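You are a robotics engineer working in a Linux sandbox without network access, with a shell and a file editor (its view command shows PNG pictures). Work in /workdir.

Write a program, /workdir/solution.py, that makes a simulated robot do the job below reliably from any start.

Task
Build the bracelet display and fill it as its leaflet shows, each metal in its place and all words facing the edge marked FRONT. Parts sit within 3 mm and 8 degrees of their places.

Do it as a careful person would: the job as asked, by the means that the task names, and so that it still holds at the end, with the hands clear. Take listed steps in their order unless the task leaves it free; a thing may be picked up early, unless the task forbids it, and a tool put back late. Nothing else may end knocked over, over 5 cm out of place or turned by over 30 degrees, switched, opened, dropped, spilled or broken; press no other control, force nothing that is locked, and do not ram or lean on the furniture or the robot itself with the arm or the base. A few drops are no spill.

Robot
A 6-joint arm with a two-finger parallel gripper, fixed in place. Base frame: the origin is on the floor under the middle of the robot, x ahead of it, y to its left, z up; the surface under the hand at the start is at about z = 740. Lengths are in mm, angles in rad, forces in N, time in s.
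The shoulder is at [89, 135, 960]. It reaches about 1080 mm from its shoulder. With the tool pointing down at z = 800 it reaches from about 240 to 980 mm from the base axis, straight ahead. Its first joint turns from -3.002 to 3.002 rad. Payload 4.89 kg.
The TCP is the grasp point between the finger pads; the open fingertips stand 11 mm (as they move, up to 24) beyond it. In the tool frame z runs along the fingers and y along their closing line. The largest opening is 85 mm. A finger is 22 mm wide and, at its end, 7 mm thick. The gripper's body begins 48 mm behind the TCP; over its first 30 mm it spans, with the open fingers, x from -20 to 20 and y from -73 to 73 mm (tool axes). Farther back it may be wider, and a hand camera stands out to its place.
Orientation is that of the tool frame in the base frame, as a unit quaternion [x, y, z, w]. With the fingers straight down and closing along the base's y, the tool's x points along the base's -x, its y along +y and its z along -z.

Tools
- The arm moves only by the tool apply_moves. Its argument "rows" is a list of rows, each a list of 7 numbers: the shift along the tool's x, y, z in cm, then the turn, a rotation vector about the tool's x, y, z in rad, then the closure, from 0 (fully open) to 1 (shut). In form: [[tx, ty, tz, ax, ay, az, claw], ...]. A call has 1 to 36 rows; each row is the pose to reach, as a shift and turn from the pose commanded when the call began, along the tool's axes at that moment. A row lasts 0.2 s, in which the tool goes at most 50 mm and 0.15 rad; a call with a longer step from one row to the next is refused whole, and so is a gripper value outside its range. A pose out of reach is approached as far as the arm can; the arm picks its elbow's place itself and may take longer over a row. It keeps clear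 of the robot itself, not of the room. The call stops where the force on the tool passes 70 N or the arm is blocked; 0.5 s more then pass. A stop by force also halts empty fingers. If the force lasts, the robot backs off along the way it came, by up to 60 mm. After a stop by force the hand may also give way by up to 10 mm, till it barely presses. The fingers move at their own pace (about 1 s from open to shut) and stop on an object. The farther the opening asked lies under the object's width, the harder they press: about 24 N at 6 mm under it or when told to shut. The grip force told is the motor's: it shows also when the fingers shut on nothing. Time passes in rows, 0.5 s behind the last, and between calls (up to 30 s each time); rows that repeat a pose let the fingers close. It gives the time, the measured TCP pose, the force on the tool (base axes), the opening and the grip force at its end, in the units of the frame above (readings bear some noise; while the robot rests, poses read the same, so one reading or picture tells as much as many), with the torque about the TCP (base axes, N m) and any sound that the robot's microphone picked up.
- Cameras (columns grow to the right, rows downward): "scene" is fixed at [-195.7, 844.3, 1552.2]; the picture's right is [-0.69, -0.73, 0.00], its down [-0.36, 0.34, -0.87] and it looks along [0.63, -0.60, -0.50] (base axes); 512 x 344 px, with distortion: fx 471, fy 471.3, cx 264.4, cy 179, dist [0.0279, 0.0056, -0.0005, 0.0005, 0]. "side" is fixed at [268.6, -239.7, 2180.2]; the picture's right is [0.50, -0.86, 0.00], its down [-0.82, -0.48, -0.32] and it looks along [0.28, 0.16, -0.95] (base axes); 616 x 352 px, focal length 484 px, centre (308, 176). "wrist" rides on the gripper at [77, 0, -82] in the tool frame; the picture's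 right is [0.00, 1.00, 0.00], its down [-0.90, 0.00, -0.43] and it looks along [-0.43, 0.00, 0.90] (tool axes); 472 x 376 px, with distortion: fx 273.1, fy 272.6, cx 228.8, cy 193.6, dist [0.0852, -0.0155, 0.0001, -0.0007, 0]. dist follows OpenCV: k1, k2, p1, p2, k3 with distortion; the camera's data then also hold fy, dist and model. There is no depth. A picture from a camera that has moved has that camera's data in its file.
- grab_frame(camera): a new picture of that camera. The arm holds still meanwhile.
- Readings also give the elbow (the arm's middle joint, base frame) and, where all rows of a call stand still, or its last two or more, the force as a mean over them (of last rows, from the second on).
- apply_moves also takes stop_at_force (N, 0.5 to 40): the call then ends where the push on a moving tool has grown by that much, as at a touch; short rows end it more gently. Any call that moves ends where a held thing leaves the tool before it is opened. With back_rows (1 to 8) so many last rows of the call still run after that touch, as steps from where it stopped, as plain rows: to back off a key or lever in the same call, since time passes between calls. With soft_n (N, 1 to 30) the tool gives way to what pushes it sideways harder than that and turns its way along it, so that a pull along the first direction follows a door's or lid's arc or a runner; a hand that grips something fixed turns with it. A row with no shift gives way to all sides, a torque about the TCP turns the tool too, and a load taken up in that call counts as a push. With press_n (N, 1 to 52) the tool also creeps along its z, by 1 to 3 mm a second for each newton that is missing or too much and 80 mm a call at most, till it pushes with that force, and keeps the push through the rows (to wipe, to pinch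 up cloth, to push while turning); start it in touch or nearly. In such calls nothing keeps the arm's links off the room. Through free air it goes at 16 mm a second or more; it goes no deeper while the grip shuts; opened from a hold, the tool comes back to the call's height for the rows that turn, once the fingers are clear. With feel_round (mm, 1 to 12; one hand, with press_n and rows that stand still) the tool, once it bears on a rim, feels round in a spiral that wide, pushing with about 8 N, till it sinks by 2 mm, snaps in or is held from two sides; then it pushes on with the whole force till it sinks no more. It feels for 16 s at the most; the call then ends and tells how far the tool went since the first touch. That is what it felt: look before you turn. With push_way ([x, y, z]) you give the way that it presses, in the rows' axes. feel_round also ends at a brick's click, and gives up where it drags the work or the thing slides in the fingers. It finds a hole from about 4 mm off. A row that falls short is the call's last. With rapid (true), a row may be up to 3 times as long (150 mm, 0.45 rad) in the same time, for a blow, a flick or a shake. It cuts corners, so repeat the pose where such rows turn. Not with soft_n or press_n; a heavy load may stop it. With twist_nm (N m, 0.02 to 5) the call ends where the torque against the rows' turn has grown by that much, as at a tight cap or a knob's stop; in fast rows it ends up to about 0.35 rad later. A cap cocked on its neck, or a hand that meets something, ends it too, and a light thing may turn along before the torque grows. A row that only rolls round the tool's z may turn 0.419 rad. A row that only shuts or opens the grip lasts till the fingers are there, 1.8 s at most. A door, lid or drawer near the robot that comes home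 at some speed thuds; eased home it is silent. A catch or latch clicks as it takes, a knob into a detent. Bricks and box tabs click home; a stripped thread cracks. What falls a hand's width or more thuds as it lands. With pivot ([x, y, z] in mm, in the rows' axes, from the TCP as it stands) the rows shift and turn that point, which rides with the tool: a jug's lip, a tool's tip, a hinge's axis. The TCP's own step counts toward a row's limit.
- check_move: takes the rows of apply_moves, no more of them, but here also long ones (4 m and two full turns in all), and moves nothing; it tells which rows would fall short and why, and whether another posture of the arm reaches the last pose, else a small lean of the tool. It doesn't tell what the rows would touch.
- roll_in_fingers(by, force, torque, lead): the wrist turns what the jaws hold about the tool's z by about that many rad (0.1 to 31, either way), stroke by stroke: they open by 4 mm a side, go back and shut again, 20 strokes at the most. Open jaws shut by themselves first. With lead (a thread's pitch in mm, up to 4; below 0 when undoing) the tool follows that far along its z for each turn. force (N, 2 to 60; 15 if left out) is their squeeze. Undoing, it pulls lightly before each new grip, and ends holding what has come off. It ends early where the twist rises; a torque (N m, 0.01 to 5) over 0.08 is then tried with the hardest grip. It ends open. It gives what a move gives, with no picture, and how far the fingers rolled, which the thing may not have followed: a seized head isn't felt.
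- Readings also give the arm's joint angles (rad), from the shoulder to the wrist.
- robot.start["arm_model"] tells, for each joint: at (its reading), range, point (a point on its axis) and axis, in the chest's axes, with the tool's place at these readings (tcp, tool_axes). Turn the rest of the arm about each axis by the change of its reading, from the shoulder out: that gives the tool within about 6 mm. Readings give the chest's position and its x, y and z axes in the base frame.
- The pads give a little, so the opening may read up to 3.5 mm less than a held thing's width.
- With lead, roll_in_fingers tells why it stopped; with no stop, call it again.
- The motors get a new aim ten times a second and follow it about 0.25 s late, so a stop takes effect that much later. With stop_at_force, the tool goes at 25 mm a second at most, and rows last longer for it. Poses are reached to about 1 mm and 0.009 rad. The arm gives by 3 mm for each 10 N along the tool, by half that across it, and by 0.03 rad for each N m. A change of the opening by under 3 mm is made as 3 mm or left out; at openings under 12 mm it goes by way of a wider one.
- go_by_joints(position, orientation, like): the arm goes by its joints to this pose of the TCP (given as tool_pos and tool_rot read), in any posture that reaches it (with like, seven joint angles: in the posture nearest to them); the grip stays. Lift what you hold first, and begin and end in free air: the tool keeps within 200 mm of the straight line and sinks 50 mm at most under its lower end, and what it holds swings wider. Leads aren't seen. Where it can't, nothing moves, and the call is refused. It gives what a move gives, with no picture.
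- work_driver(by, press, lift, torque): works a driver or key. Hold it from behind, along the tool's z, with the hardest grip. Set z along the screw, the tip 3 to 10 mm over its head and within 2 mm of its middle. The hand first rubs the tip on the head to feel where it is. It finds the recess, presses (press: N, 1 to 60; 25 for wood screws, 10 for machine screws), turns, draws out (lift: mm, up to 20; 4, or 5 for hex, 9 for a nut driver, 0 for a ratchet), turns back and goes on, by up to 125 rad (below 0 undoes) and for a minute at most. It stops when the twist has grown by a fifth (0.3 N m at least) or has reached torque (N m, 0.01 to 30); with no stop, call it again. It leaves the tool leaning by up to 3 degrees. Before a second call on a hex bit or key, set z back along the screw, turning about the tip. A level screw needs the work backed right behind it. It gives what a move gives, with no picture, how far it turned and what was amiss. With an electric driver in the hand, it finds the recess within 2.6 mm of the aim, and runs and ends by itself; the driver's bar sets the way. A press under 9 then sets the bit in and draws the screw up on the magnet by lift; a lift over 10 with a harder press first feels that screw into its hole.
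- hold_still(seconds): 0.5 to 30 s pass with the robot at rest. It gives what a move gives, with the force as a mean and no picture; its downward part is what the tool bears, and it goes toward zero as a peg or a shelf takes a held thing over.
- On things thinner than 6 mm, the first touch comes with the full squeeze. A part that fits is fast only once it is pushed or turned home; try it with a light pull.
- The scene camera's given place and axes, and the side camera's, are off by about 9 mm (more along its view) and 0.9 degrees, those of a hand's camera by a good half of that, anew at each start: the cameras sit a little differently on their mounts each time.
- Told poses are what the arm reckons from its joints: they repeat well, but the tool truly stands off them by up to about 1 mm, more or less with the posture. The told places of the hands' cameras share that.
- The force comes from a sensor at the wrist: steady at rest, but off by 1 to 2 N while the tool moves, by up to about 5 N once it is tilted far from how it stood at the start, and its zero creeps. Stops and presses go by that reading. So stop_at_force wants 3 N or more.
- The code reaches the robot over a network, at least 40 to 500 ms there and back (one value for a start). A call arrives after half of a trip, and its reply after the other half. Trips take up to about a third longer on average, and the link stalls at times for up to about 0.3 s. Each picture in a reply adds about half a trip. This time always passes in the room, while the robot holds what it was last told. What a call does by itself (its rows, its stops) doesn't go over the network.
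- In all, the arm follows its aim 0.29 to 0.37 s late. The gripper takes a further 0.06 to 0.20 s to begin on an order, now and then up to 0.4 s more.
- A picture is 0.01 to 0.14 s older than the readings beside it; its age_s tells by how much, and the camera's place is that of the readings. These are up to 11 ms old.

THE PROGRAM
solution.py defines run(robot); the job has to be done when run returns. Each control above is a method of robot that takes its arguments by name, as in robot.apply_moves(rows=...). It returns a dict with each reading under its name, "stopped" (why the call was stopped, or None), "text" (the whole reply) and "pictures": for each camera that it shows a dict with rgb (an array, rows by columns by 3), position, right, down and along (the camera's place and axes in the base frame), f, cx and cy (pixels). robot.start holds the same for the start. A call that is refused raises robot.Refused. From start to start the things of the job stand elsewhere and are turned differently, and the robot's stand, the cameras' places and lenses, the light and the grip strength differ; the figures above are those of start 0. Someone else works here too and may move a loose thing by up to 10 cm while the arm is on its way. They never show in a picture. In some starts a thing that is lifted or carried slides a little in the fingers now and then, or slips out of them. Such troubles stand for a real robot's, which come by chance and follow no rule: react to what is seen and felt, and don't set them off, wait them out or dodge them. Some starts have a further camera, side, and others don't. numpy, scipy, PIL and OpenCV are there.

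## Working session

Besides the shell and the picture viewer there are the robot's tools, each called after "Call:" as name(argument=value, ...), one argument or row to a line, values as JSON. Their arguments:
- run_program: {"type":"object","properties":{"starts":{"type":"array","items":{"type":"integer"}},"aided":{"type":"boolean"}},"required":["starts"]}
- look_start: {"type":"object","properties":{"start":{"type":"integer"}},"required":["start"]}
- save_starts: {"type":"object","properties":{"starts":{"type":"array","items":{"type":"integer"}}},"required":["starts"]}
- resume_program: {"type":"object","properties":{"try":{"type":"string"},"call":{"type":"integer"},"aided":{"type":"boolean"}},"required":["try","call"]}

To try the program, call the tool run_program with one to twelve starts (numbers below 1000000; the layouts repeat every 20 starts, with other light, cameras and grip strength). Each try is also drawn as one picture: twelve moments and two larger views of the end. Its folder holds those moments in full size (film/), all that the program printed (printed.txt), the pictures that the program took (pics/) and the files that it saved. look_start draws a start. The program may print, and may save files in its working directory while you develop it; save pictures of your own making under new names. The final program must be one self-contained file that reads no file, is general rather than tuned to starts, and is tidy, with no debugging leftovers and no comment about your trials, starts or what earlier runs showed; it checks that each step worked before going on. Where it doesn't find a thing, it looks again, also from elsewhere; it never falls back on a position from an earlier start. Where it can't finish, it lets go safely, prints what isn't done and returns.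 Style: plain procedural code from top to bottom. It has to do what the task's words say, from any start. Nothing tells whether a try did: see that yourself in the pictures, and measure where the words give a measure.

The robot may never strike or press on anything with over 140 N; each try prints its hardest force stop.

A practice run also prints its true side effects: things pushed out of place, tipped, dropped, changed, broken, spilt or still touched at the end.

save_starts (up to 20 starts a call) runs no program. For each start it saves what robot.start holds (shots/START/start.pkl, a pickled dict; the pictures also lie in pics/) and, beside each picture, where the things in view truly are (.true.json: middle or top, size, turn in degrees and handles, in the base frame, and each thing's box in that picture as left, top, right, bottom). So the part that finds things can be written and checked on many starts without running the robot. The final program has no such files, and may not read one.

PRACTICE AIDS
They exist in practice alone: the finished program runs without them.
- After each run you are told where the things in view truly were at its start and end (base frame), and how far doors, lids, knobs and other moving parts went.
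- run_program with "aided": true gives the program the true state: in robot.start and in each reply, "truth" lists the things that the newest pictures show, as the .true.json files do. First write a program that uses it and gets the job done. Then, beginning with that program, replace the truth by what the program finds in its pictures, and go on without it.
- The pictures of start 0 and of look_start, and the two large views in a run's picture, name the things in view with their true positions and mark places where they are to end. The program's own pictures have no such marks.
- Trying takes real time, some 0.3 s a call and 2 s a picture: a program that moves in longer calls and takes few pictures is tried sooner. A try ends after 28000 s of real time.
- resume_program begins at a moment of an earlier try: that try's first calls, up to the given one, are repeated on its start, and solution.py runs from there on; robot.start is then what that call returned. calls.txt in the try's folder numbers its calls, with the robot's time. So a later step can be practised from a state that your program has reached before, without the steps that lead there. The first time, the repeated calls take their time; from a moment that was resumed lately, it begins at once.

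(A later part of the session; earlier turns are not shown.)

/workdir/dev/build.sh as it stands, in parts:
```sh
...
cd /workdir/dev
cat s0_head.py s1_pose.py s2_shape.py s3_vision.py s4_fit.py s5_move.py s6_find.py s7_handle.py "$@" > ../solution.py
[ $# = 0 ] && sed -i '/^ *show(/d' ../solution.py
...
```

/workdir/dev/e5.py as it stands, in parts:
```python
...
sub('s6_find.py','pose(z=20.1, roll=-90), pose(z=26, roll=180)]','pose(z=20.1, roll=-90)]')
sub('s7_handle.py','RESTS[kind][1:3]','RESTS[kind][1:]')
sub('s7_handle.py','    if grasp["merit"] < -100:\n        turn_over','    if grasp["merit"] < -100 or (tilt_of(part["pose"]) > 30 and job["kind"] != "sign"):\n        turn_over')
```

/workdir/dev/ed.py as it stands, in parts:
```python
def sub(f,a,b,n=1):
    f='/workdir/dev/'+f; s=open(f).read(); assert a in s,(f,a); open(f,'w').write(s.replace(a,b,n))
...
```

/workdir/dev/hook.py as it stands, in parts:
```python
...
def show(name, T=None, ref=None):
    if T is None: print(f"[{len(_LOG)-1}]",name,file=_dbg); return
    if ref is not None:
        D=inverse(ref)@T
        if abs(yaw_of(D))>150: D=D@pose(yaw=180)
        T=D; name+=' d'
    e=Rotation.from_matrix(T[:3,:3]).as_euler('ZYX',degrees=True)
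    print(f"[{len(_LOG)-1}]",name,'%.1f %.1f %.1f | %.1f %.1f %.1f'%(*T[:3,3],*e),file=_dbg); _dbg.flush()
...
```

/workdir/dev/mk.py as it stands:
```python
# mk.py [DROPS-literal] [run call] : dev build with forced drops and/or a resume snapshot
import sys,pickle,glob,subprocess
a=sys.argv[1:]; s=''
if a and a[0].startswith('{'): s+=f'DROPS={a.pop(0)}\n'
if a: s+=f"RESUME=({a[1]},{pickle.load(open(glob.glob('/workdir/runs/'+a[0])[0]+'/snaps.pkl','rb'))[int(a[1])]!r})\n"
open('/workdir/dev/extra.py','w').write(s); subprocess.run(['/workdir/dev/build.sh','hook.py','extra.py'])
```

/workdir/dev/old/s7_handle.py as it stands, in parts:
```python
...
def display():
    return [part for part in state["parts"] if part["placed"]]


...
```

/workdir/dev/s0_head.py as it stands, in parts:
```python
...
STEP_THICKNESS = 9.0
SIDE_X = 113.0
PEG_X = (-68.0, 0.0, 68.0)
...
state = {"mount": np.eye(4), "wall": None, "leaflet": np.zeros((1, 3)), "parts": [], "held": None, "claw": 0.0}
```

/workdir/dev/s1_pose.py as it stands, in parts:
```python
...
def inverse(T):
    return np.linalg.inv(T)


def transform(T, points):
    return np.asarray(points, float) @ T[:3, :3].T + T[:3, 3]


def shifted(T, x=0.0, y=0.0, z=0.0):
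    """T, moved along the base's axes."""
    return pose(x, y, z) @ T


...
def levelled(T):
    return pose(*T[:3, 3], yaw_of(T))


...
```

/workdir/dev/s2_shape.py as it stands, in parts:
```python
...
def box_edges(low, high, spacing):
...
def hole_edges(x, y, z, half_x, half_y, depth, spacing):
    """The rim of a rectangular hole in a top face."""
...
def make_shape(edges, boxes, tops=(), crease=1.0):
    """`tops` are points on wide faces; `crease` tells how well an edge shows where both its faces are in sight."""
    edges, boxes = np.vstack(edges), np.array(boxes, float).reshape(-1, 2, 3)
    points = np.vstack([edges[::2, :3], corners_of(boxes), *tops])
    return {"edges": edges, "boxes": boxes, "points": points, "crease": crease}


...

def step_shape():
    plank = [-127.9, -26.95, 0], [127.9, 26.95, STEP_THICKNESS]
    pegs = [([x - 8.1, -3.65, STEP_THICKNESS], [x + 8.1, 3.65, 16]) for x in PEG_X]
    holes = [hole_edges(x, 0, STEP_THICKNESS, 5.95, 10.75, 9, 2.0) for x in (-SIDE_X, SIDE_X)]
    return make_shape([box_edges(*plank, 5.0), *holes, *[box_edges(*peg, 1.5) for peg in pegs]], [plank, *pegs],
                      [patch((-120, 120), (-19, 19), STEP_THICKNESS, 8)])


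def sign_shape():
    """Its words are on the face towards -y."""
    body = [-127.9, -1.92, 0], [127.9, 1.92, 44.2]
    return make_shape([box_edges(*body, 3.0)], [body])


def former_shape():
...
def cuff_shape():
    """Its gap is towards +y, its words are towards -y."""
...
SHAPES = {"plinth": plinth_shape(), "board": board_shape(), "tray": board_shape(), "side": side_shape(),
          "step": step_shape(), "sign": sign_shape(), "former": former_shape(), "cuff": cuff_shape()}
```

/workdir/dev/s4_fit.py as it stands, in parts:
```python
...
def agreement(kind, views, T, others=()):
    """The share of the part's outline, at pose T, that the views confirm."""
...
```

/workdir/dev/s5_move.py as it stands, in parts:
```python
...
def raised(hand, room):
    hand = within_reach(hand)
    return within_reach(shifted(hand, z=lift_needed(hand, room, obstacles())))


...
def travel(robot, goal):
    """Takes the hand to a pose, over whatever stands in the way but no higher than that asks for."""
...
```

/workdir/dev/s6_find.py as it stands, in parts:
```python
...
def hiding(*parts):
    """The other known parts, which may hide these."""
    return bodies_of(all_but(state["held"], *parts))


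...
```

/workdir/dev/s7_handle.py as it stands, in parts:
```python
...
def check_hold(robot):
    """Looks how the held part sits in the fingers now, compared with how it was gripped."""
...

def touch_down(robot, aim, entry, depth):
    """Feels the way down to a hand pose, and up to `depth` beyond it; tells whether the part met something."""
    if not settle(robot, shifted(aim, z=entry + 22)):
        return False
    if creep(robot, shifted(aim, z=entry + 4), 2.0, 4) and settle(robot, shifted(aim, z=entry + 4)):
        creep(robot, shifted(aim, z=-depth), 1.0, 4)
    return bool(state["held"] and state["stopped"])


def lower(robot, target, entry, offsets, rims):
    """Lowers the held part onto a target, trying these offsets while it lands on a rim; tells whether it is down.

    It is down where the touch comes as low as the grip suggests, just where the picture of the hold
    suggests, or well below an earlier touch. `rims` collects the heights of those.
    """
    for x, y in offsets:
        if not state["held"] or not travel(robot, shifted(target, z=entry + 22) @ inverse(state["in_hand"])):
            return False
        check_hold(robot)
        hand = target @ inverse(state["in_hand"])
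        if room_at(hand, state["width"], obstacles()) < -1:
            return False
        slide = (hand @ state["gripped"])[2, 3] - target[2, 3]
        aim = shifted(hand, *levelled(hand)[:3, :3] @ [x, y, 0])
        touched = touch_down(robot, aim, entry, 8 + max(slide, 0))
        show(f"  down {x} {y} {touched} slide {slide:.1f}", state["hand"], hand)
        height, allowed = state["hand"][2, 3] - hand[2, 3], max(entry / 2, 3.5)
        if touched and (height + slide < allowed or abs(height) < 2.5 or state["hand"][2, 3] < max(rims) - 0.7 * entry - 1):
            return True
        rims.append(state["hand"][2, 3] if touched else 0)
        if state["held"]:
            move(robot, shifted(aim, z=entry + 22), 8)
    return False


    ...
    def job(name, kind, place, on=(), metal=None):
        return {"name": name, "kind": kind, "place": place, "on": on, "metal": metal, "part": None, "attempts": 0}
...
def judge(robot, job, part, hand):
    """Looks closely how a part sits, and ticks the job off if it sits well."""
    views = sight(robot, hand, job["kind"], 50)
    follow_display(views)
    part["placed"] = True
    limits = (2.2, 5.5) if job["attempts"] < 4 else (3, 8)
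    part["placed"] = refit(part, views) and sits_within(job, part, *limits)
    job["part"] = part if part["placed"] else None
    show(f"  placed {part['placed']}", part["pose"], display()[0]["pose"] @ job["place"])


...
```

View /workdir/start0/pics/000_side.png

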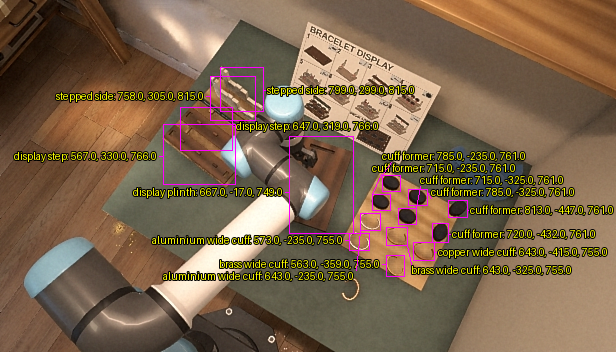

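```bash
cd /workdir; ls runs | awk -F_ '{print $1}' | uniq -c | tail -12; ls runs/019*start7*/ ; cat dev/t_peg.py dev/ed.py dev/ov.py; df -h /workdir | tail -1
```

```text
      9 008
      1 009
      2 010
      4 011
      9 012
     10 013
     10 014
      4 015
      3 016
      2 017
      1 018
      2 019
calls.txt
dbg.txt
film
film.png
log00.pkl
log01.pkl
log02.pkl
pics
printed.txt
snaps.pkl
solution.py
state.pkl
trace.txt
from t_hunt import *
pegs=[([x - 8.1, -3.65, STEP_THICKNESS], [x + 8.1, 3.65, 16]) for x in PEG_X]
SHAPES['pegs']=make_shape([box_edges(*p,1.5) for p in pegs],pegs)
for r in ('019_start7','019_start10','018_start0'):
    L=views_of(G,'/workdir/runs/'+r)
    for a,b in ((15,18),(45,49),(49,53),(79,83),(86,88)):
        if b>=len(L): continue
        st=L[b]['state']; state.clear(); state.update(st); V=L[a:b]
        if r.startswith('018') and a==79: st=L[84]['state']; state.update(st)
        if not r.startswith('018') and a in(45,49): st=L[58]['state']; state.update(st)
        for p in parts_of('step'):
            if not in_sight(p,V): continue
            T=p['pose'] if tilt_of(p['pose'])<90 else p['pose']@pose(z=9,roll=180)
            print(r,a,txt(T),'pegs %.2f step %.2f flipped %.2f'%(agreement('pegs',V,T,hiding(p)),agreement('step',V,T,hiding(p)),agreement('step',V,T@pose(z=9,roll=180),hiding(p))))
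def sub(f,a,b,n=1):
    f='/workdir/dev/'+f; s=open(f).read(); assert a in s,(f,a); open(f,'w').write(s.replace(a,b,n))
def cut(f,a,b,new):
    f='/workdir/dev/'+f; s=open(f).read(); i=s.index(a); j=s.index(b,i) if b else len(s); open(f,'w').write(s[:i]+new+s[j:])
# usage: ov.py run idx,idx,.. [scale] [cols] [n=no overlay]   (state taken from the NEXT look unless index ends with '!')
from dbg import *
G=source('s0_head','s1_pose','s2_shape','s3_vision','s4_fit'); globals().update({k:v for k,v in G.items() if not k.startswith('__')})
run=glob.glob('/workdir/runs/'+sys.argv[1]+'*')[0]; L=views_of(G,run,[int(a.split(':')[0]) for a in sys.argv[2].split(',')] if len(sys.argv)>2 else [])
if len(sys.argv)<3:
    print(' | '.join(f"{e['i']} n{e['n']} {e['by']}" for e in L)); sys.exit()
sc=float(sys.argv[3]) if len(sys.argv)>3 else 1.5; cols=int(sys.argv[4]) if len(sys.argv)>4 else 2; ims=[]
for a in sys.argv[2].split(','):
    i=int(a.split(':')[0]); j=int(a.split(':')[1]) if ':' in a else i
    v=L[i]; st=L[j]['state']; state['mount']=st['mount']; items=[]
    for p in st['parts']:
        if p['kind'] not in SHAPES: continue
        items.append((SHAPES[p['kind']], v['tool']@np.diag([-1.,1,-1,1])@st['in_hand'] if p is st['held'] else p['pose']))
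    v['held']=[]
    if len(sys.argv)>5: items=[]
    v['rgb']=np.uint8(255*(v['rgb']/255.)**0.75)
    im=overlay(G,v,items,sc); cv2.putText(im,f"{i} {v['by']}",(5,im.shape[0]-8),0,.5,(0,255,255)); ims.append(im)
grid(ims,cols,'../pics/a.png')
/dev/vda        252G  2.5G   79G   4% /
```

```bash
cd /workdir/dev; mkdir -p old/ctx5; cp s?_*.py old/ctx5/; cat > e6.py <<'EOF'
from ed import *
sub('s7_handle.py','''def touch_down(robot''','''def carry(robot, target):
    """Takes the held part to a pose, and looks how it is held; tells whether it got there.

    What goes high up on the display is kept low over the bare table for as long as may be, and comes in from FRONT.
    """
    plinth, part = levelled(display()[0]["pose"]), state["held"]
    if part["kind"] in ("step", "former", "cuff") and np.hypot(*(target - part["pose"])[:2, 3]) > 110:
        for x, y, _ in transform(inverse(plinth), [part["pose"][:3, 3], target[:3, 3]]):
            stop = shifted(target, *(transform(plinth, [x, min(y, -150), 38]) - target[:3, 3]))
            if not travel(robot, raised(stop @ inverse(state["in_hand"]), 20)):
                return False
        check_hold(robot)
    if not travel(robot, target @ inverse(state["in_hand"])):
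        return False
    check_hold(robot)
    return True


def touch_down(robot''')
sub('s7_handle.py','''not travel(robot, shifted(target, z=entry + 22) @ inverse(state["in_hand"])):
            return False
        check_hold(robot)
''','''not carry(robot, shifted(target, z=entry + 22)):
            return False
''')
sub('s2_shape.py','''def step_shape():
    plank = [-127.9, -26.95, 0], [127.9, 26.95, STEP_THICKNESS]
    pegs = [([x - 8.1, -3.65, STEP_THICKNESS], [x + 8.1, 3.65, 16]) for x in PEG_X]
    holes = [hole_edges(x, 0, STEP_THICKNESS, 5.95, 10.75, 9, 2.0) for x in (-SIDE_X, SIDE_X)]
    return make_shape([box_edges(*plank, 5.0), *holes, *[box_edges(*peg, 1.5) for peg in pegs]], [plank, *pegs],
''','''def pegs_shape():
    pegs = [([x - 8.1, -3.65, STEP_THICKNESS], [x + 8.1, 3.65, 16]) for x in PEG_X]
    return make_shape([box_edges(*peg, 1.5) for peg in pegs], pegs)


def step_shape():
    plank, pegs = ([-127.9, -26.95, 0], [127.9, 26.95, STEP_THICKNESS]), pegs_shape()
    holes = [hole_edges(x, 0, STEP_THICKNESS, 5.95, 10.75, 9, 2.0) for x in (-SIDE_X, SIDE_X)]
    return make_shape([box_edges(*plank, 5.0), *holes, pegs["edges"]], [plank, *pegs["boxes"]],
''')
sub('s2_shape.py','''          "step": step_shape(), "sign": sign_shape(), "former": former_shape(), "cuff": cuff_shape()}''','''          "pegs": pegs_shape(), "step": step_shape(), "sign": sign_shape(), "former": former_shape(),
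          "cuff": cuff_shape()}''')
sub('s7_handle.py','''    job["part"] = part if part["placed"] else None
    show(f"  placed {part['placed']}",''','''    job["part"] = part if part["placed"] else None
    show(f"  pegs {agreement('pegs', views, part['pose'], hiding(part)):.2f}" if job["kind"] == "step" else "")
    show(f"  placed {part['placed']}",''')
EOF
python3 e6.py && python3 mk.py
```

```text
1688 ../solution.py
```

Call:
run_program(
  starts=[21,22,23,24,27,28],
)

```text
start 21: the program ran to its end; ended at 2126 s after 1185 calls; force stops 0; side effects: none; picture: runs/020_start21/film.png
truly, at the start (base frame, mm): display plinth middle [478.0, 462.0, 749.0], turned -41.0 degrees; stepped side middle [302.0, 773.0, 815.0], turned 45.0 degrees; cuff former middle [672.0, 339.0, 761.0], turned -45.0 degrees; aluminium wide cuff middle [444.0, 242.0, 747.0], turned -13.0 degrees; stepped side middle [332.0, 802.0, 815.0], turned 45.0 degrees; cuff former middle [735.0, 276.0, 761.0], turned -45.0 degrees; brass wide cuff middle [558.0, 221.0, 755.0], turned 122.0 degrees; cuff former middle [818.0, 241.0, 761.0], turned -68.0 degrees; cuff former middle [914.0, 269.0, 758.0], turned 55.0 degrees; display step middle [223.0, 694.0, 766.0], turned -45.0 degrees; cuff former middle [703.0, 403.0, 761.0], turned 24.0 degrees; copper wide cuff middle [630.0, 5.0, 747.0], turned -53.0 degrees; display step middle [166.0, 638.0, 766.0], turned -45.0 degrees; cuff former middle [785.0, 171.0, 761.0], turned 123.0 degrees; aluminium wide cuff middle [601.0, 317.0, 755.0], turned -126.0 degrees; brass wide cuff middle [660.0, 166.0, 755.0], turned 80.0 degrees
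truly, at the end (base frame, mm): display plinth middle [478.0, 462.0, 749.0], turned -41.0 degrees; stepped side middle [563.0, 388.0, 809.0], turned -41.0 degrees; cuff former middle [491.0, 374.0, 806.0], turned 139.0 degrees; aluminium wide cuff middle [387.0, 462.0, 800.0], turned -41.0 degrees; stepped side middle [393.0, 536.0, 809.0], turned -41.0 degrees; cuff former middle [439.0, 419.0, 806.0], turned 139.0 degrees; brass wide cuff middle [542.0, 433.0, 836.0], turned -41.0 degrees; cuff former middle [388.0, 463.0, 806.0], turned 139.0 degrees; cuff former middle [543.0, 434.0, 842.0], turned -41.0 degrees; display step middle [493.0, 478.0, 828.0], turned 139.0 degrees; cuff former middle [441.0, 523.0, 842.0], turned -41.0 degrees; copper wide cuff middle [489.0, 373.0, 800.0], turned -41.0 degrees; display step middle [440.0, 419.0, 792.0], turned 139.0 degrees; cuff former middle [492.0, 478.0, 842.0], turned -41.0 degrees; aluminium wide cuff middle [491.0, 477.0, 836.0], turned -42.0 degrees; brass wide cuff middle [438.0, 417.0, 800.0], turned -40.0 degrees
The cuff slipped out of the fingers.
The cuff slipped out of the fingers.
The display is built and filled.
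cpu 189

start 22: the program ran to its end; ended at 1786 s after 1106 calls; force stops 0; side effects: none; picture: runs/020_start22/film.png
truly, at the start (base frame, mm): display plinth middle [680.0, -121.0, 749.0], turned 82.0 degrees; stepped side middle [761.0, 217.0, 815.0], turned -2.0 degrees; cuff former middle [715.0, -335.0, 761.0], turned -90.0 degrees; aluminium wide cuff middle [470.0, -321.0, 747.0], turned -10.0 degrees; stepped side middle [803.0, 216.0, 815.0], turned -2.0 degrees; cuff former middle [715.0, -425.0, 761.0], turned -90.0 degrees; brass wide cuff middle [558.0, -512.0, 755.0], turned -44.0 degrees; cuff former middle [715.0, -515.0, 761.0], turned -90.0 degrees; cuff former middle [785.0, -515.0, 761.0], turned -90.0 degrees; display step middle [649.0, 220.0, 766.0], turned -92.0 degrees; cuff former middle [816.0, -339.0, 761.0], turned 91.0 degrees; copper wide cuff middle [643.0, -515.0, 755.0], turned -90.0 degrees; display step middle [569.0, 223.0, 766.0], turned -92.0 degrees; cuff former middle [818.0, -435.0, 761.0], turned 23.0 degrees; aluminium wide cuff middle [621.0, -323.0, 755.0], turned -80.0 degrees; brass wide cuff middle [643.0, -425.0, 755.0], turned -90.0 degrees
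truly, at the end (base frame, mm): display plinth middle [681.0, -121.0, 749.0], turned 82.0 degrees; stepped side middle [696.0, -9.0, 809.0], turned 82.0 degrees; cuff former middle [658.0, -117.0, 842.0], turned 82.0 degrees; aluminium wide cuff middle [729.0, -196.0, 800.0], turned 81.0 degrees; stepped side middle [664.0, -233.0, 809.0], turned 82.0 degrees; cuff former middle [746.0, -60.0, 806.0], turned 82.0 degrees; brass wide cuff middle [740.0, -128.0, 800.0], turned 82.0 degrees; cuff former middle [737.0, -128.0, 806.0], turned 82.0 degrees; cuff former middle [727.0, -195.0, 806.0], turned 81.0 degrees; display step middle [658.0, -117.0, 828.0], turned 82.0 degrees; cuff former middle [667.0, -49.0, 842.0], turned -98.0 degrees; copper wide cuff middle [651.0, -184.0, 836.0], turned 81.0 degrees; display step middle [737.0, -128.0, 792.0], turned 82.0 degrees; cuff former middle [649.0, -184.0, 842.0], turned -97.0 degrees; aluminium wide cuff middle [660.0, -118.0, 836.0], turned 80.0 degrees; brass wide cuff middle [669.0, -50.0, 836.0], turned 82.0 degrees
The display is built and filled.
cpu 108

start 23: the program ran to its end; ended at 1923 s after 1358 calls; force stops 0; side effects: none; picture: runs/020_start23/film.png
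truly, at the start (base frame, mm): display plinth middle [538.0, 424.0, 749.0], turned 21.0 degrees; stepped side middle [396.0, 748.0, 815.0], turned 46.0 degrees; cuff former middle [743.0, 336.0, 761.0], turned -46.0 degrees; aluminium wide cuff middle [664.0, 189.0, 755.0], turned -179.0 degrees; stepped side middle [425.0, 778.0, 815.0], turned 46.0 degrees; cuff former middle [806.0, 271.0, 761.0], turned -46.0 degrees; brass wide cuff middle [648.0, 40.0, 747.0], turned -158.0 degrees; cuff former middle [868.0, 206.0, 761.0], turned -46.0 degrees; cuff former middle [928.0, 242.0, 761.0], turned 47.0 degrees; display step middle [318.0, 667.0, 766.0], turned -44.0 degrees; cuff former middle [794.0, 384.0, 761.0], turned -46.0 degrees; copper wide cuff middle [816.0, 156.0, 755.0], turned -46.0 degrees; display step middle [262.0, 610.0, 766.0], turned -44.0 degrees; cuff former middle [856.0, 320.0, 761.0], turned -46.0 degrees; aluminium wide cuff middle [691.0, 286.0, 755.0], turned -46.0 degrees; brass wide cuff middle [754.0, 221.0, 755.0], turned -46.0 degrees
truly, at the end (base frame, mm): display plinth middle [538.0, 424.0, 749.0], turned 21.0 degrees; stepped side middle [433.0, 384.0, 809.0], turned 21.0 degrees; cuff former middle [496.0, 346.0, 806.0], turned -159.0 degrees; aluminium wide cuff middle [531.0, 445.0, 836.0], turned 21.0 degrees; stepped side middle [643.0, 466.0, 809.0], turned 21.0 degrees; cuff former middle [559.0, 372.0, 806.0], turned 21.0 degrees; brass wide cuff middle [595.0, 469.0, 836.0], turned 23.0 degrees; cuff former middle [594.0, 470.0, 842.0], turned -159.0 degrees; cuff former middle [530.0, 447.0, 842.0], turned 20.0 degrees; display step middle [530.0, 446.0, 828.0], turned -159.0 degrees; cuff former middle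 [622.0, 395.0, 806.0], turned -159.0 degrees; copper wide cuff middle [623.0, 393.0, 800.0], turned 19.0 degrees; display step middle [559.0, 371.0, 792.0], turned -159.0 degrees; cuff former middle [467.0, 422.0, 842.0], turned -161.0 degrees; aluminium wide cuff middle [497.0, 345.0, 800.0], turned 22.0 degrees; brass wide cuff middle [559.0, 370.0, 800.0], turned 21.0 degrees
The side slipped out of the fingers.
The former slipped out of the fingers.
The cuff slipped out of the fingers.
The display is built and filled.
cpu 198

start 24: the program ran to its end; ended at 1726 s after 1099 calls; force stops 0; side effects: none; picture: runs/020_start24/film.png
truly, at the start (base frame, mm): display plinth middle [422.0, 489.0, 749.0], turned -43.0 degrees; stepped side middle [282.0, 796.0, 815.0], turned 48.0 degrees; cuff former middle [665.0, 354.0, 761.0], turned -75.0 degrees; aluminium wide cuff middle [433.0, 256.0, 747.0], turned 96.0 degrees; stepped side middle [310.0, 828.0, 815.0], turned 48.0 degrees; cuff former middle [752.0, 264.0, 761.0], turned 171.0 degrees; brass wide cuff middle [539.0, 142.0, 747.0], turned -74.0 degrees; cuff former middle [798.0, 198.0, 758.0], turned -50.0 degrees; cuff former middle [828.0, 315.0, 761.0], turned 76.0 degrees; display step middle [207.0, 713.0, 766.0], turned -42.0 degrees; cuff former middle [686.0, 424.0, 761.0], turned -45.0 degrees; copper wide cuff middle [713.0, 197.0, 755.0], turned -45.0 degrees; display step middle [154.0, 654.0, 766.0], turned -42.0 degrees; cuff former middle [750.0, 361.0, 761.0], turned -45.0 degrees; aluminium wide cuff middle [585.0, 324.0, 755.0], turned -45.0 degrees; brass wide cuff middle [620.0, 236.0, 755.0], turned -145.0 degrees
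truly, at the end (base frame, mm): display plinth middle [422.0, 489.0, 749.0], turned -43.0 degrees; stepped side middle [505.0, 413.0, 809.0], turned -42.0 degrees; cuff former middle [333.0, 492.0, 806.0], turned 137.0 degrees; aluminium wide cuff middle [331.0, 490.0, 800.0], turned -42.0 degrees; stepped side middle [339.0, 566.0, 809.0], turned -43.0 degrees; cuff former middle [438.0, 506.0, 842.0], turned -43.0 degrees; brass wide cuff middle [382.0, 445.0, 800.0], turned -42.0 degrees; cuff former middle [488.0, 460.0, 842.0], turned 138.0 degrees; cuff former middle [387.0, 551.0, 842.0], turned 137.0 degrees; display step middle [438.0, 506.0, 828.0], turned 137.0 degrees; cuff former middle [383.0, 446.0, 806.0], turned 138.0 degrees; copper wide cuff middle [432.0, 399.0, 800.0], turned -43.0 degrees; display step middle [383.0, 446.0, 792.0], turned 137.0 degrees; cuff former middle [434.0, 400.0, 806.0], turned 137.0 degrees; aluminium wide cuff middle [437.0, 504.0, 836.0], turned -42.0 degrees; brass wide cuff middle [486.0, 458.0, 836.0], turned -41.0 degrees
The cuff slipped out of the fingers.
The display is built and filled.
cpu 204

start 27: the program ran to its end; ended at 1872 s after 1242 calls; force stops 0; side effects: none; picture: runs/020_start27/film.png
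truly, at the start (base frame, mm): display plinth middle [441.0, 469.0, 749.0], turned -44.0 degrees; stepped side middle [282.0, 790.0, 815.0], turned 44.0 degrees; cuff former middle [636.0, 375.0, 761.0], turned -45.0 degrees; aluminium wide cuff middle [464.0, 177.0, 747.0], turned 15.0 degrees; stepped side middle [312.0, 819.0, 815.0], turned 44.0 degrees; cuff former middle [700.0, 311.0, 761.0], turned -45.0 degrees; brass wide cuff middle [391.0, 256.0, 747.0], turned 22.0 degrees; cuff former middle [810.0, 213.0, 758.0], turned 93.0 degrees; cuff former middle [859.0, 315.0, 759.0], turned 86.0 degrees; display step middle [202.0, 712.0, 766.0], turned -46.0 degrees; cuff former middle [662.0, 483.0, 758.0], turned -79.0 degrees; copper wide cuff middle [713.0, 197.0, 755.0], turned -45.0 degrees; display step middle [144.0, 656.0, 766.0], turned -46.0 degrees; cuff former middle [783.0, 356.0, 761.0], turned -59.0 degrees; aluminium wide cuff middle [541.0, 280.0, 755.0], turned 176.0 degrees; brass wide cuff middle [649.0, 260.0, 755.0], turned -45.0 degrees
truly, at the end (base frame, mm): display plinth middle [441.0, 469.0, 749.0], turned -44.0 degrees; stepped side middle [523.0, 391.0, 809.0], turned -43.0 degrees; cuff former middle [402.0, 426.0, 806.0], turned 137.0 degrees; aluminium wide cuff middle [352.0, 472.0, 800.0], turned -44.0 degrees; stepped side middle [359.0, 547.0, 809.0], turned -43.0 degrees; cuff former middle [451.0, 379.0, 806.0], turned 137.0 degrees; brass wide cuff middle [400.0, 425.0, 800.0], turned -43.0 degrees; cuff former middle [506.0, 438.0, 842.0], turned -43.0 degrees; cuff former middle [407.0, 531.0, 842.0], turned -43.0 degrees; display step middle [457.0, 485.0, 828.0], turned 137.0 degrees; cuff former middle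 [456.0, 485.0, 842.0], turned 137.0 degrees; copper wide cuff middle [406.0, 530.0, 836.0], turned -46.0 degrees; display step middle [402.0, 426.0, 792.0], turned 136.0 degrees; cuff former middle [353.0, 473.0, 806.0], turned 137.0 degrees; aluminium wide cuff middle [455.0, 484.0, 836.0], turned -43.0 degrees; brass wide cuff middle [505.0, 437.0, 836.0], turned -44.0 degrees
The display is built and filled.
cpu 127

start 28: the program ran to its end; ended at 1735 s after 1121 calls; force stops 0; side effects: none; picture: runs/020_start28/film.png
truly, at the start (base frame, mm): display plinth middle [488.0, 460.0, 749.0], turned -45.0 degrees; stepped side middle [345.0, 727.0, 815.0], turned 43.0 degrees; cuff former middle [638.0, 344.0, 761.0], turned 171.0 degrees; aluminium wide cuff middle [568.0, 69.0, 747.0], turned -5.0 degrees; stepped side middle [376.0, 756.0, 815.0], turned 43.0 degrees; cuff former middle [734.0, 272.0, 761.0], turned -46.0 degrees; brass wide cuff middle [466.0, 175.0, 747.0], turned -158.0 degrees; cuff former middle [797.0, 208.0, 761.0], turned -46.0 degrees; cuff former middle [901.0, 230.0, 759.0], turned -176.0 degrees; display step middle [263.0, 651.0, 766.0], turned -47.0 degrees; cuff former middle [721.0, 385.0, 761.0], turned -46.0 degrees; copper wide cuff middle [772.0, 139.0, 755.0], turned -72.0 degrees; display step middle [204.0, 597.0, 766.0], turned -47.0 degrees; cuff former middle [818.0, 287.0, 761.0], turned -135.0 degrees; aluminium wide cuff middle [592.0, 249.0, 755.0], turned 10.0 degrees; brass wide cuff middle [642.0, 197.0, 755.0], turned -136.0 degrees
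truly, at the end (base frame, mm): display plinth middle [488.0, 459.0, 749.0], turned -45.0 degrees; stepped side middle [568.0, 380.0, 809.0], turned -45.0 degrees; cuff former middle [457.0, 524.0, 842.0], turned -45.0 degrees; aluminium wide cuff middle [503.0, 474.0, 836.0], turned -45.0 degrees; stepped side middle [409.0, 540.0, 809.0], turned -45.0 degrees; cuff former middle [497.0, 371.0, 806.0], turned 135.0 degrees; brass wide cuff middle [552.0, 427.0, 836.0], turned -42.0 degrees; cuff former middle [401.0, 467.0, 806.0], turned 135.0 degrees; cuff former middle [553.0, 428.0, 842.0], turned -45.0 degrees; display step middle [505.0, 476.0, 828.0], turned 135.0 degrees; cuff former middle [504.0, 476.0, 842.0], turned 136.0 degrees; copper wide cuff middle [496.0, 369.0, 800.0], turned -44.0 degrees; display step middle [449.0, 419.0, 792.0], turned 135.0 degrees; cuff former middle [449.0, 419.0, 806.0], turned 135.0 degrees; aluminium wide cuff middle [400.0, 466.0, 800.0], turned -45.0 degrees; brass wide cuff middle [448.0, 417.0, 800.0], turned -45.0 degrees
The former slipped out of the fingers.
The cuff slipped out of the fingers.
The display is built and filled.
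cpu 144
```

```bash
cd /workdir/dev; N=30 python3 rep.py '020*'; grep -h pegs ../runs/020*/dbg.txt | tr '\n' ' '; ls ../runs/020_start22
```

```text
020_start21 The display is built and filled. cpu 189 | max mm 1.3 deg 1.4 | retries {'brass cuff right f upper': 3, 'copper cuff left f upper': 2}
     25 right side: hold 0.57 10.0 0.4 -0.1 -4.0 | 0.0 0.0 -0.0
     25 right side: down 0 0 True slide 4.0 d -0.9 -0.1 12.6 | 0.1 -0.1 0.2
     26 right side: hold 0.56 10.0 0.3 -0.1 -4.0 | 0.0 0.0 -0.0
     26 right side: down 0 0 True slide 4.0 d -0.5 0.0 12.4 | -0.1 0.3 -0.1
     29 right side: hold 0.55 10.0 0.4 -0.1 -4.0 | 0.0 0.0 -0.0
     29 right side: down 0 0 True slide 4.0 d -1.0 0.1 12.4 | 0.0 0.4 -0.2
     30 right side: hold 0.55 10.0 0.4 -0.1 -4.1 | 0.0 0.0 -0.0
     105 left f upper: hold 0.56 39.6 0.1 0.1 -3.0 | 0.3 0.0 -0.4
     106 left f upper: hold 0.51 39.6 0.0 0.0 -2.9 | 0.5 0.0 -0.2
     185 brass cuff right f upper: hold 0.21 51.6 3.7 0.2 0.8 | 0.1 0.0 -0.4
     185 brass cuff right f upper: STOP move<travel<carry<lower stopped in row 1: the held thing left the tool; the commanded pose is
      brass cuff right f upper: The cuff slipped out of the fingers.
     189 brass cuff right f upper: hunt 0.67 458.0 311.5 740.1 | -33.1 -0.1 -0.9
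     222 copper cuff left f upper: STOP move<travel<carry<lower stopped in row 28: the held thing left the tool; the commanded pose is
      copper cuff left f upper: The cuff slipped out of the fingers.
     226 copper cuff left f upper: hunt 0.71 499.0 147.0 739.8 | 3.5 0.3 -0.2
020_start22 The display is built and filled. cpu 108 | max mm 2.1 deg 2.4 | retries {'aluminium cuff left f lower': 2, 'copper cuff right f lower': 2}
     25 right side: down 0 0 True slide -0.0 d 0.1 -0.2 11.2 | -0.1 -0.3 0.1
     36 left side: down 0 0 True slide -0.0 d 0.1 -0.2 12.1 | -0.2 -0.2 0.1
     37 left side: down 0 0 True slide -0.0 d 0.6 -0.1 11.1 | 0.2 -0.3 0.1
     40 left side: down 0 0 True slide -0.0 d 0.2 -0.2 11.9 | 0.4 -0.1 0.2
     63 upper: down 0 0 True slide 0.0 d 0.2 -0.1 8.0 | -0.3 -0.3 -0.3
     96 right f lower: hold 0.53 39.6 0.0 0.1 -4.0 | 1.0 0.0 -0.2
     97 right f lower: hold 0.44 39.6 -0.0 0.0 -4.0 | 1.1 0.0 -0.1
     118 middle f upper: hold 0.42 39.6 0.0 0.1 -2.7 | 1.1 -0.0 0.0
     119 middle f upper: hold 0.38 40.0 1.0 0.1 -4.6 | 1.1 0.0 -0.1
     140 aluminium cuff left f lower: hold 0.45 55.7 -0.6 -0.1 -4.2 | 2.1 -9.2 0.2
     141 aluminium cuff left f lower: hold 0.58 55.7 -1.0 -0.3 -2.9 | -1.8 -4.6 0.9
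     141 aluminium cuff left f lower: down 0 0 True slide 2.8 d -0.7 -0.5 8.8 | -0.2 -0.0 0.1
     143 aluminium cuff left f lower: placed False d 0.2 -0.1 7.2 | 2.0 4.8 -3.6
     193 copper cuff right f lower: placed False d 1.8 0.6 1.2 | -1.6 -0.3 -0.2
     199 copper cuff right f lower: placed False d 1.8 0.8 1.0 | -2.0 0.1 0.0
020_start23 The display is built and filled. cpu 198 | max mm 1.8 deg 3.6 | retries {'left side': 2, 'middle f lower': 2, 'brass cuff right f upper': 2, 'copper cuff left f upper': 2}
     25 right side: down 0 0 True slide 0.0 d 0.4 -0.4 9.7 | -0.1 0.3 0.0
     26 right side: down 0 0 True slide 0.0 d 0.6 -0.0 10.4 | -0.1 0.5 -0.1
     29 right side: hold 0.64 10.0 -0.2 0.0 -5.3 | 0.0 -0.0 0.0
     37 left side: STOP creep<lift<pick<place_part stopped in row 17: the held thing left the tool; the commanded pose is
      left side: The side slipped out of the fingers.
     41 left side: hunt 0.63 395.3 747.8 763.5 | 46.0 -0.2 0.2
     95 middle f lower: STOP travel<carry<lower<insert stopped in row 18: the held thing left the tool; the commanded pose is
      middle f lower: The former slipped out of the fingers.
     99 middle f lower: hunt 0.85 800.8 265.8 747.5 | -114.3 -0.3 -0.2
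     111 middle f lower: hold 0.51 40.0 -0.0 0.1 -4.2 | 1.5 0.0 -0.3
     112 middle f lower: hold 0.49 40.0 -0.0 0.1 -4.2 | 1.4 0.0 -0.3
     198 brass cuff right f upper: STOP move<travel<carry<lower stopped in row 34: the held thing left the tool; the commanded pose is
      brass cuff right f upper: The cuff slipped out of the fingers.
     202 brass cuff right f upper: display 0.00 d 0.0 0.0 -0.0 | 0.0 0.0 -0.0
     202 brass cuff right f upper: hunt 0.75 621.7 40.2 740.1 | 83.0 0.0 0.4
     214 brass cuff right f upper: hold 0.40 52.4 4.5 0.2 -1.2 | 3.0 0.0 -0.6
     215 brass cuff right f upper: hold 0.73 52.4 4.4 -0.2 -1.5 | 7.1 -0.4 -0.4
     236 copper cuff left f upper: hold 0.30 52.4 5.0 0.2 -0.5 | -2.9 0.0 0.3
     237 copper cuff left f upper: hold 0.27 52.4 4.8 0.2 -0.4 | -1.3 0.0 0.5
     237 copper cuff left f upper: down 0 0 True slide 0.4 d -0.1 0.0 22.9 | 0.2 0.3 0.0
     238 copper cuff left f upper: hold 0.27 52.4 4.9 0.2 -0.5 | -1.4 0.0 0.7
     238 copper cuff left f upper: down 0 0 True slide 0.5 d -0.3 0.3 22.7 | 0.0 -0.4 -0.0
     241 copper cuff left f upper: hold 0.31 52.4 0.2 -0.0 -1.0 | 0.9 -27.4 -0.4
     241 copper cuff left f upper: down 0 0 True slide 2.3 d -10.6 -0.1 22.3 | 0.0 0.1 0.1
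     242 copper cuff left f upper: hold 0.26 52.4 4.5 0.1 0.3 | -1.4 0.0 0.7
     242 copper cuff left f upper: down 1.2 0 True slide -0.3 d 1.0 -0.8 23.9 | -0.0 0.2 -0.1
     243 copper cuff left f upper: hold 0.28 52.4 5.3 -0.0 -0.8 | -2.3 0.0 0.5
     243 copper cuff left f upper: down -1.2 0 True slide 0.8 d -1.1 -0.7 22.0 | 0.1 -0.1 -0.2
     244 copper cuff left f upper: hold 0.29 52.4 5.1 0.2 -0.6 | -1.5 0.0 0.9
     244 copper cuff left f upper: down 0 1.1 True slide 0.6 d -0.0 0.5 22.6 | -0.2 0.4 0.0
020_start24 The display is built and filled. cpu 204 | max mm 1.7 deg 2.3 | retries {'aluminium cuff middle f upper': 3, 'copper cuff right f lower': 2}
     78 middle f lower: hold 0.61 40.0 0.4 -0.1 -3.0 | 1.0 2.3 0.4
     79 middle f lower: hold 0.59 40.0 0.4 -0.1 -3.0 | 1.2 2.5 0.7
     111 middle f upper: hold 0.58 39.6 -0.1 -0.1 -3.0 | 1.2 -0.0 0.1
     112 middle f upper: hold 0.55 39.6 -0.1 -0.1 -3.0 | 1.1 0.0 0.1
     121 right f upper: hold 0.47 39.6 0.4 -0.2 -3.8 | 0.6 -0.0 0.2
     122 right f upper: hold 0.45 39.6 0.3 -0.2 -3.8 | 0.5 -0.0 0.1
     123 right f upper: hold 0.45 39.6 0.3 -0.1 -3.9 | 0.1 0.0 -0.1
     186 copper cuff right f lower: STOP move<travel<carry<lower stopped in row 9: the held thing left the tool; the commanded pose is
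      copper cuff right f lower: The cuff slipped out of the fingers.
     190 copper cuff right f lower: hunt 0.65 583.8 147.1 739.2 | -55.8 -0.4 0.2
     223 copper cuff left f upper: hold 0.80 55.6 2.2 -0.1 -0.7 | -2.3 -0.7 0.6
020_start27 The display is built and filled. cpu 127 | max mm 2.0 deg 2.8 | retries {'right f upper': 2, 'copper cuff right f lower': 2}
     120 right f upper: hold 0.31 39.6 0.5 0.2 0.8 | 2.9 14.4 -0.3
     123 right f upper: down 0 0 True slide 0.0 d -2.0 -0.8 10.7 | 0.1 -0.1 -0.2
     124 right f upper: down 0 0 True slide 0.0 d -1.2 -0.6 10.7 | 0.5 0.2 0.3
     127 right f upper: down 0 0 True slide 0.0 d -1.9 -0.4 10.6 | -0.5 -0.1 -0.1
     128 right f upper: down 1.2 0 True slide 0.0 d -0.8 -0.5 11.0 | -0.5 -0.1 -0.1
     129 right f upper: down -1.2 0 True slide 0.0 d -2.8 0.2 6.5 | -0.1 0.2 -0.1
     130 right f upper: down 0 1.1 True slide 0.0 d -1.7 1.1 10.5 | -0.1 0.1 0.1
     131 right f upper: down 0 -1.1 True slide 0.0 d -2.0 -1.9 10.3 | -0.2 0.1 -0.0
     132 right f upper: down 2.4 0 True slide 0.0 d 0.5 -0.1 11.3 | -0.1 -0.4 0.1
     133 right f upper: down -2.4 0 True slide 0.0 d -3.8 -0.4 6.6 | 0.2 -0.1 -0.2
     134 right f upper: down 0 2.2 True slide 0.0 d -2.0 2.4 10.4 | 0.2 0.2 0.3
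     135 right f upper: down 0 -2.2 True slide 0.0 d -1.9 -1.9 10.5 | -0.3 0.1 0.3
     136 right f upper: down 0 0 True slide 0.0 d -1.1 -0.8 10.4 | 0.2 0.2 0.1
     138 right f upper: hold 0.39 39.6 -0.4 0.5 -0.9 | -2.7 -13.5 0.2
     139 right f upper: hold 0.36 39.6 -0.4 0.6 -0.9 | -2.9 -13.4 0.8
     209 copper cuff right f lower: placed False d 2.2 0.3 0.5 | 0.9 -0.0 0.2
     215 copper cuff right f lower: placed False d 2.0 0.3 0.9 | -0.1 0.0 0.1
020_start28 The display is built and filled. cpu 144 | max mm 2.0 deg 3.5 | retries {'right f upper': 2, 'aluminium cuff left f lower': 2, 'brass cuff middle f lower': 2}
     35 left side: hold 0.59 10.0 -0.2 -0.0 -5.0 | -0.0 0.0 0.0
     121 right f upper: STOP move<travel<carry<lower stopped in row 17: the held thing left the tool; the commanded pose is
      right f upper: The former slipped out of the fingers.
     125 right f upper: hunt 0.85 459.9 274.6 740.0 | -39.3 0.4 -0.1
     147 aluminium cuff left f lower: STOP move<travel<carry<lower stopped in row 14: the held thing left the tool; the commanded pose is
      aluminium cuff left f lower: The cuff slipped out of the fingers.
     151 aluminium cuff left f lower: hunt 0.73 394.1 348.2 740.3 | -49.0 -0.2 0.0
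     188 brass cuff middle f lower: placed False d 1.6 -0.6 1.1 | -1.2 1.4 -0.9
[53]   pegs 0.36 [64]   pegs 0.50 [54]   pegs 0.44 [66]   pegs 0.49 [66]   pegs 0.39 [77]   pegs 0.45 [48]   pegs 0.38 [59]   pegs 0.45 [48]   pegs 0.38 [59]   pegs 0.35 [48]   pegs 0.47 [59]   pegs 0.44 calls.txt
dbg.txt
film
film.png
log00.pkl
log01.pkl
log02.pkl
log03.pkl
log04.pkl
pics
printed.txt
snaps.pkl
solution.py
state.pkl
trace.txt
```

View /workdir/runs/020_start22/film.png

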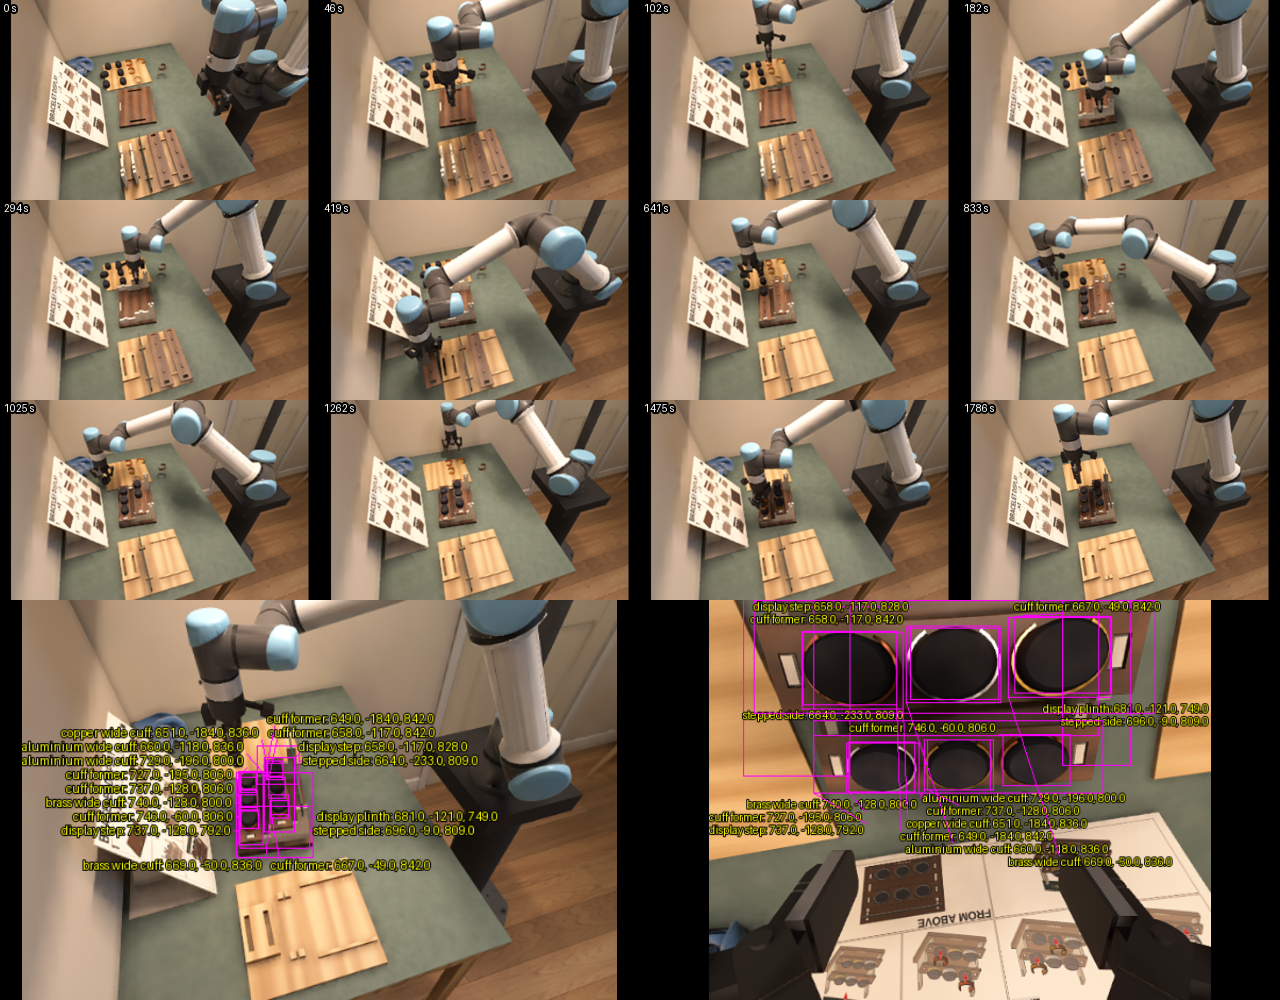

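```bash
cd /workdir/runs/020_start22; ls film pics | head -40; head -c 600 film/*json 2>/dev/null | head -20; tail -3 calls.txt | cut -c1-200; cd ..; for s in 21 23 24 28; do echo == $s; grep -n "left the tool" 020_start$s/trace.txt | cut -d: -f1 | while read n; do sed -n "$((n-9)),${n}p" 020_start$s/trace.txt | awk '{print $1,$2,$3,$4,$5,$6,$7,$8}' | cut -c1-90; echo; done; done | head -90
```

```text
film:
00_0s.png
01_46s.png
02_102s.png
03_182s.png
04_294s.png
05_419s.png
06_641s.png
07_833s.png
08_1025s.png
09_1262s.png
10_1475s.png
11_1786s.png

pics:
000_scene.json
000_scene.png
000_side.json
000_side.png
000_wrist.json
000_wrist.png
001_scene.json
001_scene.png
006_wrist.json
006_wrist.png
011_wrist.json
011_wrist.png
015_wrist.json
015_wrist.png
021_wrist.json
021_wrist.png
026_wrist.json
026_wrist.png
031_wrist.json
031_wrist.png
036_wrist.json
036_wrist.png
041_wrist.json
041_wrist.png
046_wrist.json
1104 1784.7 s apply_moves
1105 1785.6 s apply_moves
1106 1785.7 s grab_frame
== 21
879 creep<pick<place_part<work_on 7 5 1589.3 [438.8, 274.7, 762.2]
880 grip<pick<place_part<work_on 1 1591.5 [438.8, 274.7, 762.4] [0.0,
881 look 183     
882 creep<lift<pick<place_part 12 20 1595.4 [438.7, 274.3, 790.1]
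883 look 184     
884 move<travel<carry<lower 36 1604.2 [440.1, 274.4, 799.4] [0.0,
885 move<travel<carry<lower 5 1606.1 [440.1, 275.3, 800.3] [-0.1,
886 move<travel<carry<lower 2 1607.4 [429.8, 304.0, 800.2] [0.1,
887 look 185     
888 move<travel<carry<lower 3 1608.8 [429.2, 303.8, 800.9] [0.3,

1037 look 220     
1038 move<settle<pick<place_part 1 1864.0 [496.9, 128.4, 778.3] [-0.9,
1039 move<settle<pick<place_part 1 1865.2 [496.8, 127.2, 779.0] [-0.4,
1040 move<settle<pick<place_part 1 1866.3 [496.7, 127.2, 779.0] [0.2,
1041 creep<pick<place_part<work_on 7 5 1868.6 [496.9, 127.2, 761.5]
1042 grip<pick<place_part<work_on 1 1871.0 [496.9, 127.2, 761.6] [-0.8,
1043 look 221     
1044 creep<lift<pick<place_part 12 20 1875.0 [496.6, 127.4, 789.5]
1045 look 222     
1046 move<travel<carry<lower 36 1882.2 [496.7, 127.3, 797.3] [-0.4,

== 23
157 travel<view_from<pick<place_part 4 251.0 [380.2, 762.9, 916.3] [-0.5,
158 move<travel<view_from<pick 3 252.3 [379.0, 762.8, 870.5] [0.2,
159 look 36     
160 move<settle<pick<place_part 1 253.4 [380.0, 762.6, 861.8] [0.2,
161 move<settle<pick<place_part 1 254.2 [379.8, 762.7, 862.5] [0.4,
162 move<settle<pick<place_part 1 255.1 [379.9, 762.7, 862.5] [0.0,
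163 creep<pick<place_part<work_on 16 5 259.0 [378.7, 762.8, 823.4]
164 grip<pick<place_part<work_on 1 260.2 [378.8, 762.9, 823.5] [0.6,
165 look 37     
166 creep<lift<pick<place_part 17 20 264.4 [378.7, 762.8, 864.7]

432 move<settle<pick<place_part 1 641.7 [805.9, 271.3, 799.6] [-0.1,
433 move<settle<pick<place_part 1 642.5 [805.8, 271.2, 800.9] [0.2,
434 move<settle<pick<place_part 1 643.4 [805.0, 271.3, 801.0] [0.1,
435 creep<pick<place_part<work_on 11 5 646.2 [805.1, 271.4, 772.7]
436 grip<pick<place_part<work_on 1 648.1 [805.3, 271.3, 773.3] [-0.2,
437 look 94     
438 creep<lift<pick<place_part 12 20 651.6 [805.0, 271.2, 801.0]
439 look 95     
440 move<travel<carry<lower 1 652.9 [805.1, 271.1, 801.0] [-0.1,
441 travel<carry<lower<insert 26 657.0 [806.1, 271.0, 806.0] [-0.1,

909 look 196     
910 move<settle<pick<place_part 1 1307.8 [647.3, 37.9, 778.4] [0.1,
911 move<settle<pick<place_part 1 1308.7 [648.5, 37.5, 779.6] [0.0,
912 move<settle<pick<place_part 1 1309.5 [647.0, 37.8, 779.3] [-0.1,
913 creep<pick<place_part<work_on 7 5 1311.6 [648.4, 37.5, 762.6]
914 grip<pick<place_part<work_on 1 1313.5 [648.3, 37.5, 762.8] [-0.7,
915 look 197     
916 creep<lift<pick<place_part 12 20 1316.8 [648.4, 38.2, 790.3]
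917 look 198     
918 move<travel<carry<lower 36 1324.3 [647.7, 39.6, 799.4] [0.0,

== 24
872 move<settle<pick<place_part 1 1392.4 [713.6, 197.2, 787.1] [0.8,
873 creep<pick<place_part<work_on 7 5 1394.5 [713.7, 197.4, 770.2]
874 grip<pick<place_part<work_on 1 1396.5 [713.8, 197.4, 770.5] [0.9,
875 look 185     
876 creep<lift<pick<place_part 12 20 1399.8 [713.7, 197.6, 797.8]
877 look 186     
878 move<travel<carry<lower 1 1401.0 [713.5, 197.6, 800.3] [1.2,
879 travel<carry<lower<insert 7 1403.1 [621.9, 97.2, 801.2] [0.8,
880 move<travel<carry<lower 1 1403.9 [620.7, 98.3, 801.2] [0.9,
881 move<travel<carry<lower 19 1406.3 [513.8, 197.8, 799.9] [1.2,

== 28
571 move<settle<pick<place_part 1 873.3 [890.1, 221.0, 805.3] [0.5,
572 creep<pick<place_part<work_on 15 5 877.0 [898.1, 228.5, 770.0]
573 grip<pick<place_part<work_on 1 879.0 [898.2, 228.4, 770.2] [0.1,
574 look 120     
575 creep<lift<pick<place_part 12 20 882.6 [898.0, 228.3, 798.1]
576 look 121     
577 move<travel<carry<lower 1 884.0 [897.9, 228.3, 798.7] [-0.3,
578 travel<carry<lower<insert 31 891.0 [650.4, 82.5, 808.8] [0.8,
579 move<travel<carry<lower 1 891.9 [650.5, 82.5, 808.9] [1.0,
580 move<travel<carry<lower 17 895.7 [433.5, 301.7, 801.0] [-0.2,

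685 move<settle<pick<place_part 1 1043.8 [591.8, 251.0, 786.9] [-0.1,
686 move<settle<pick<place_part 1 1044.7 [592.3, 252.1, 786.4] [0.1,
687 move<settle<pick<place_part 1 1045.6 [592.1, 251.0, 786.3] [-0.6,
688 creep<pick<place_part<work_on 7 5 1047.7 [591.7, 251.9, 770.5]
689 grip<pick<place_part<work_on 1 1049.7 [592.0, 251.9, 770.5] [-0.2,
690 look 146     
691 creep<lift<pick<place_part 12 20 1053.1 [591.8, 252.1, 798.9]
692 look 147     
693 move<travel<carry<lower 13 1056.7 [538.5, 198.4, 800.0] [-0.1,
```

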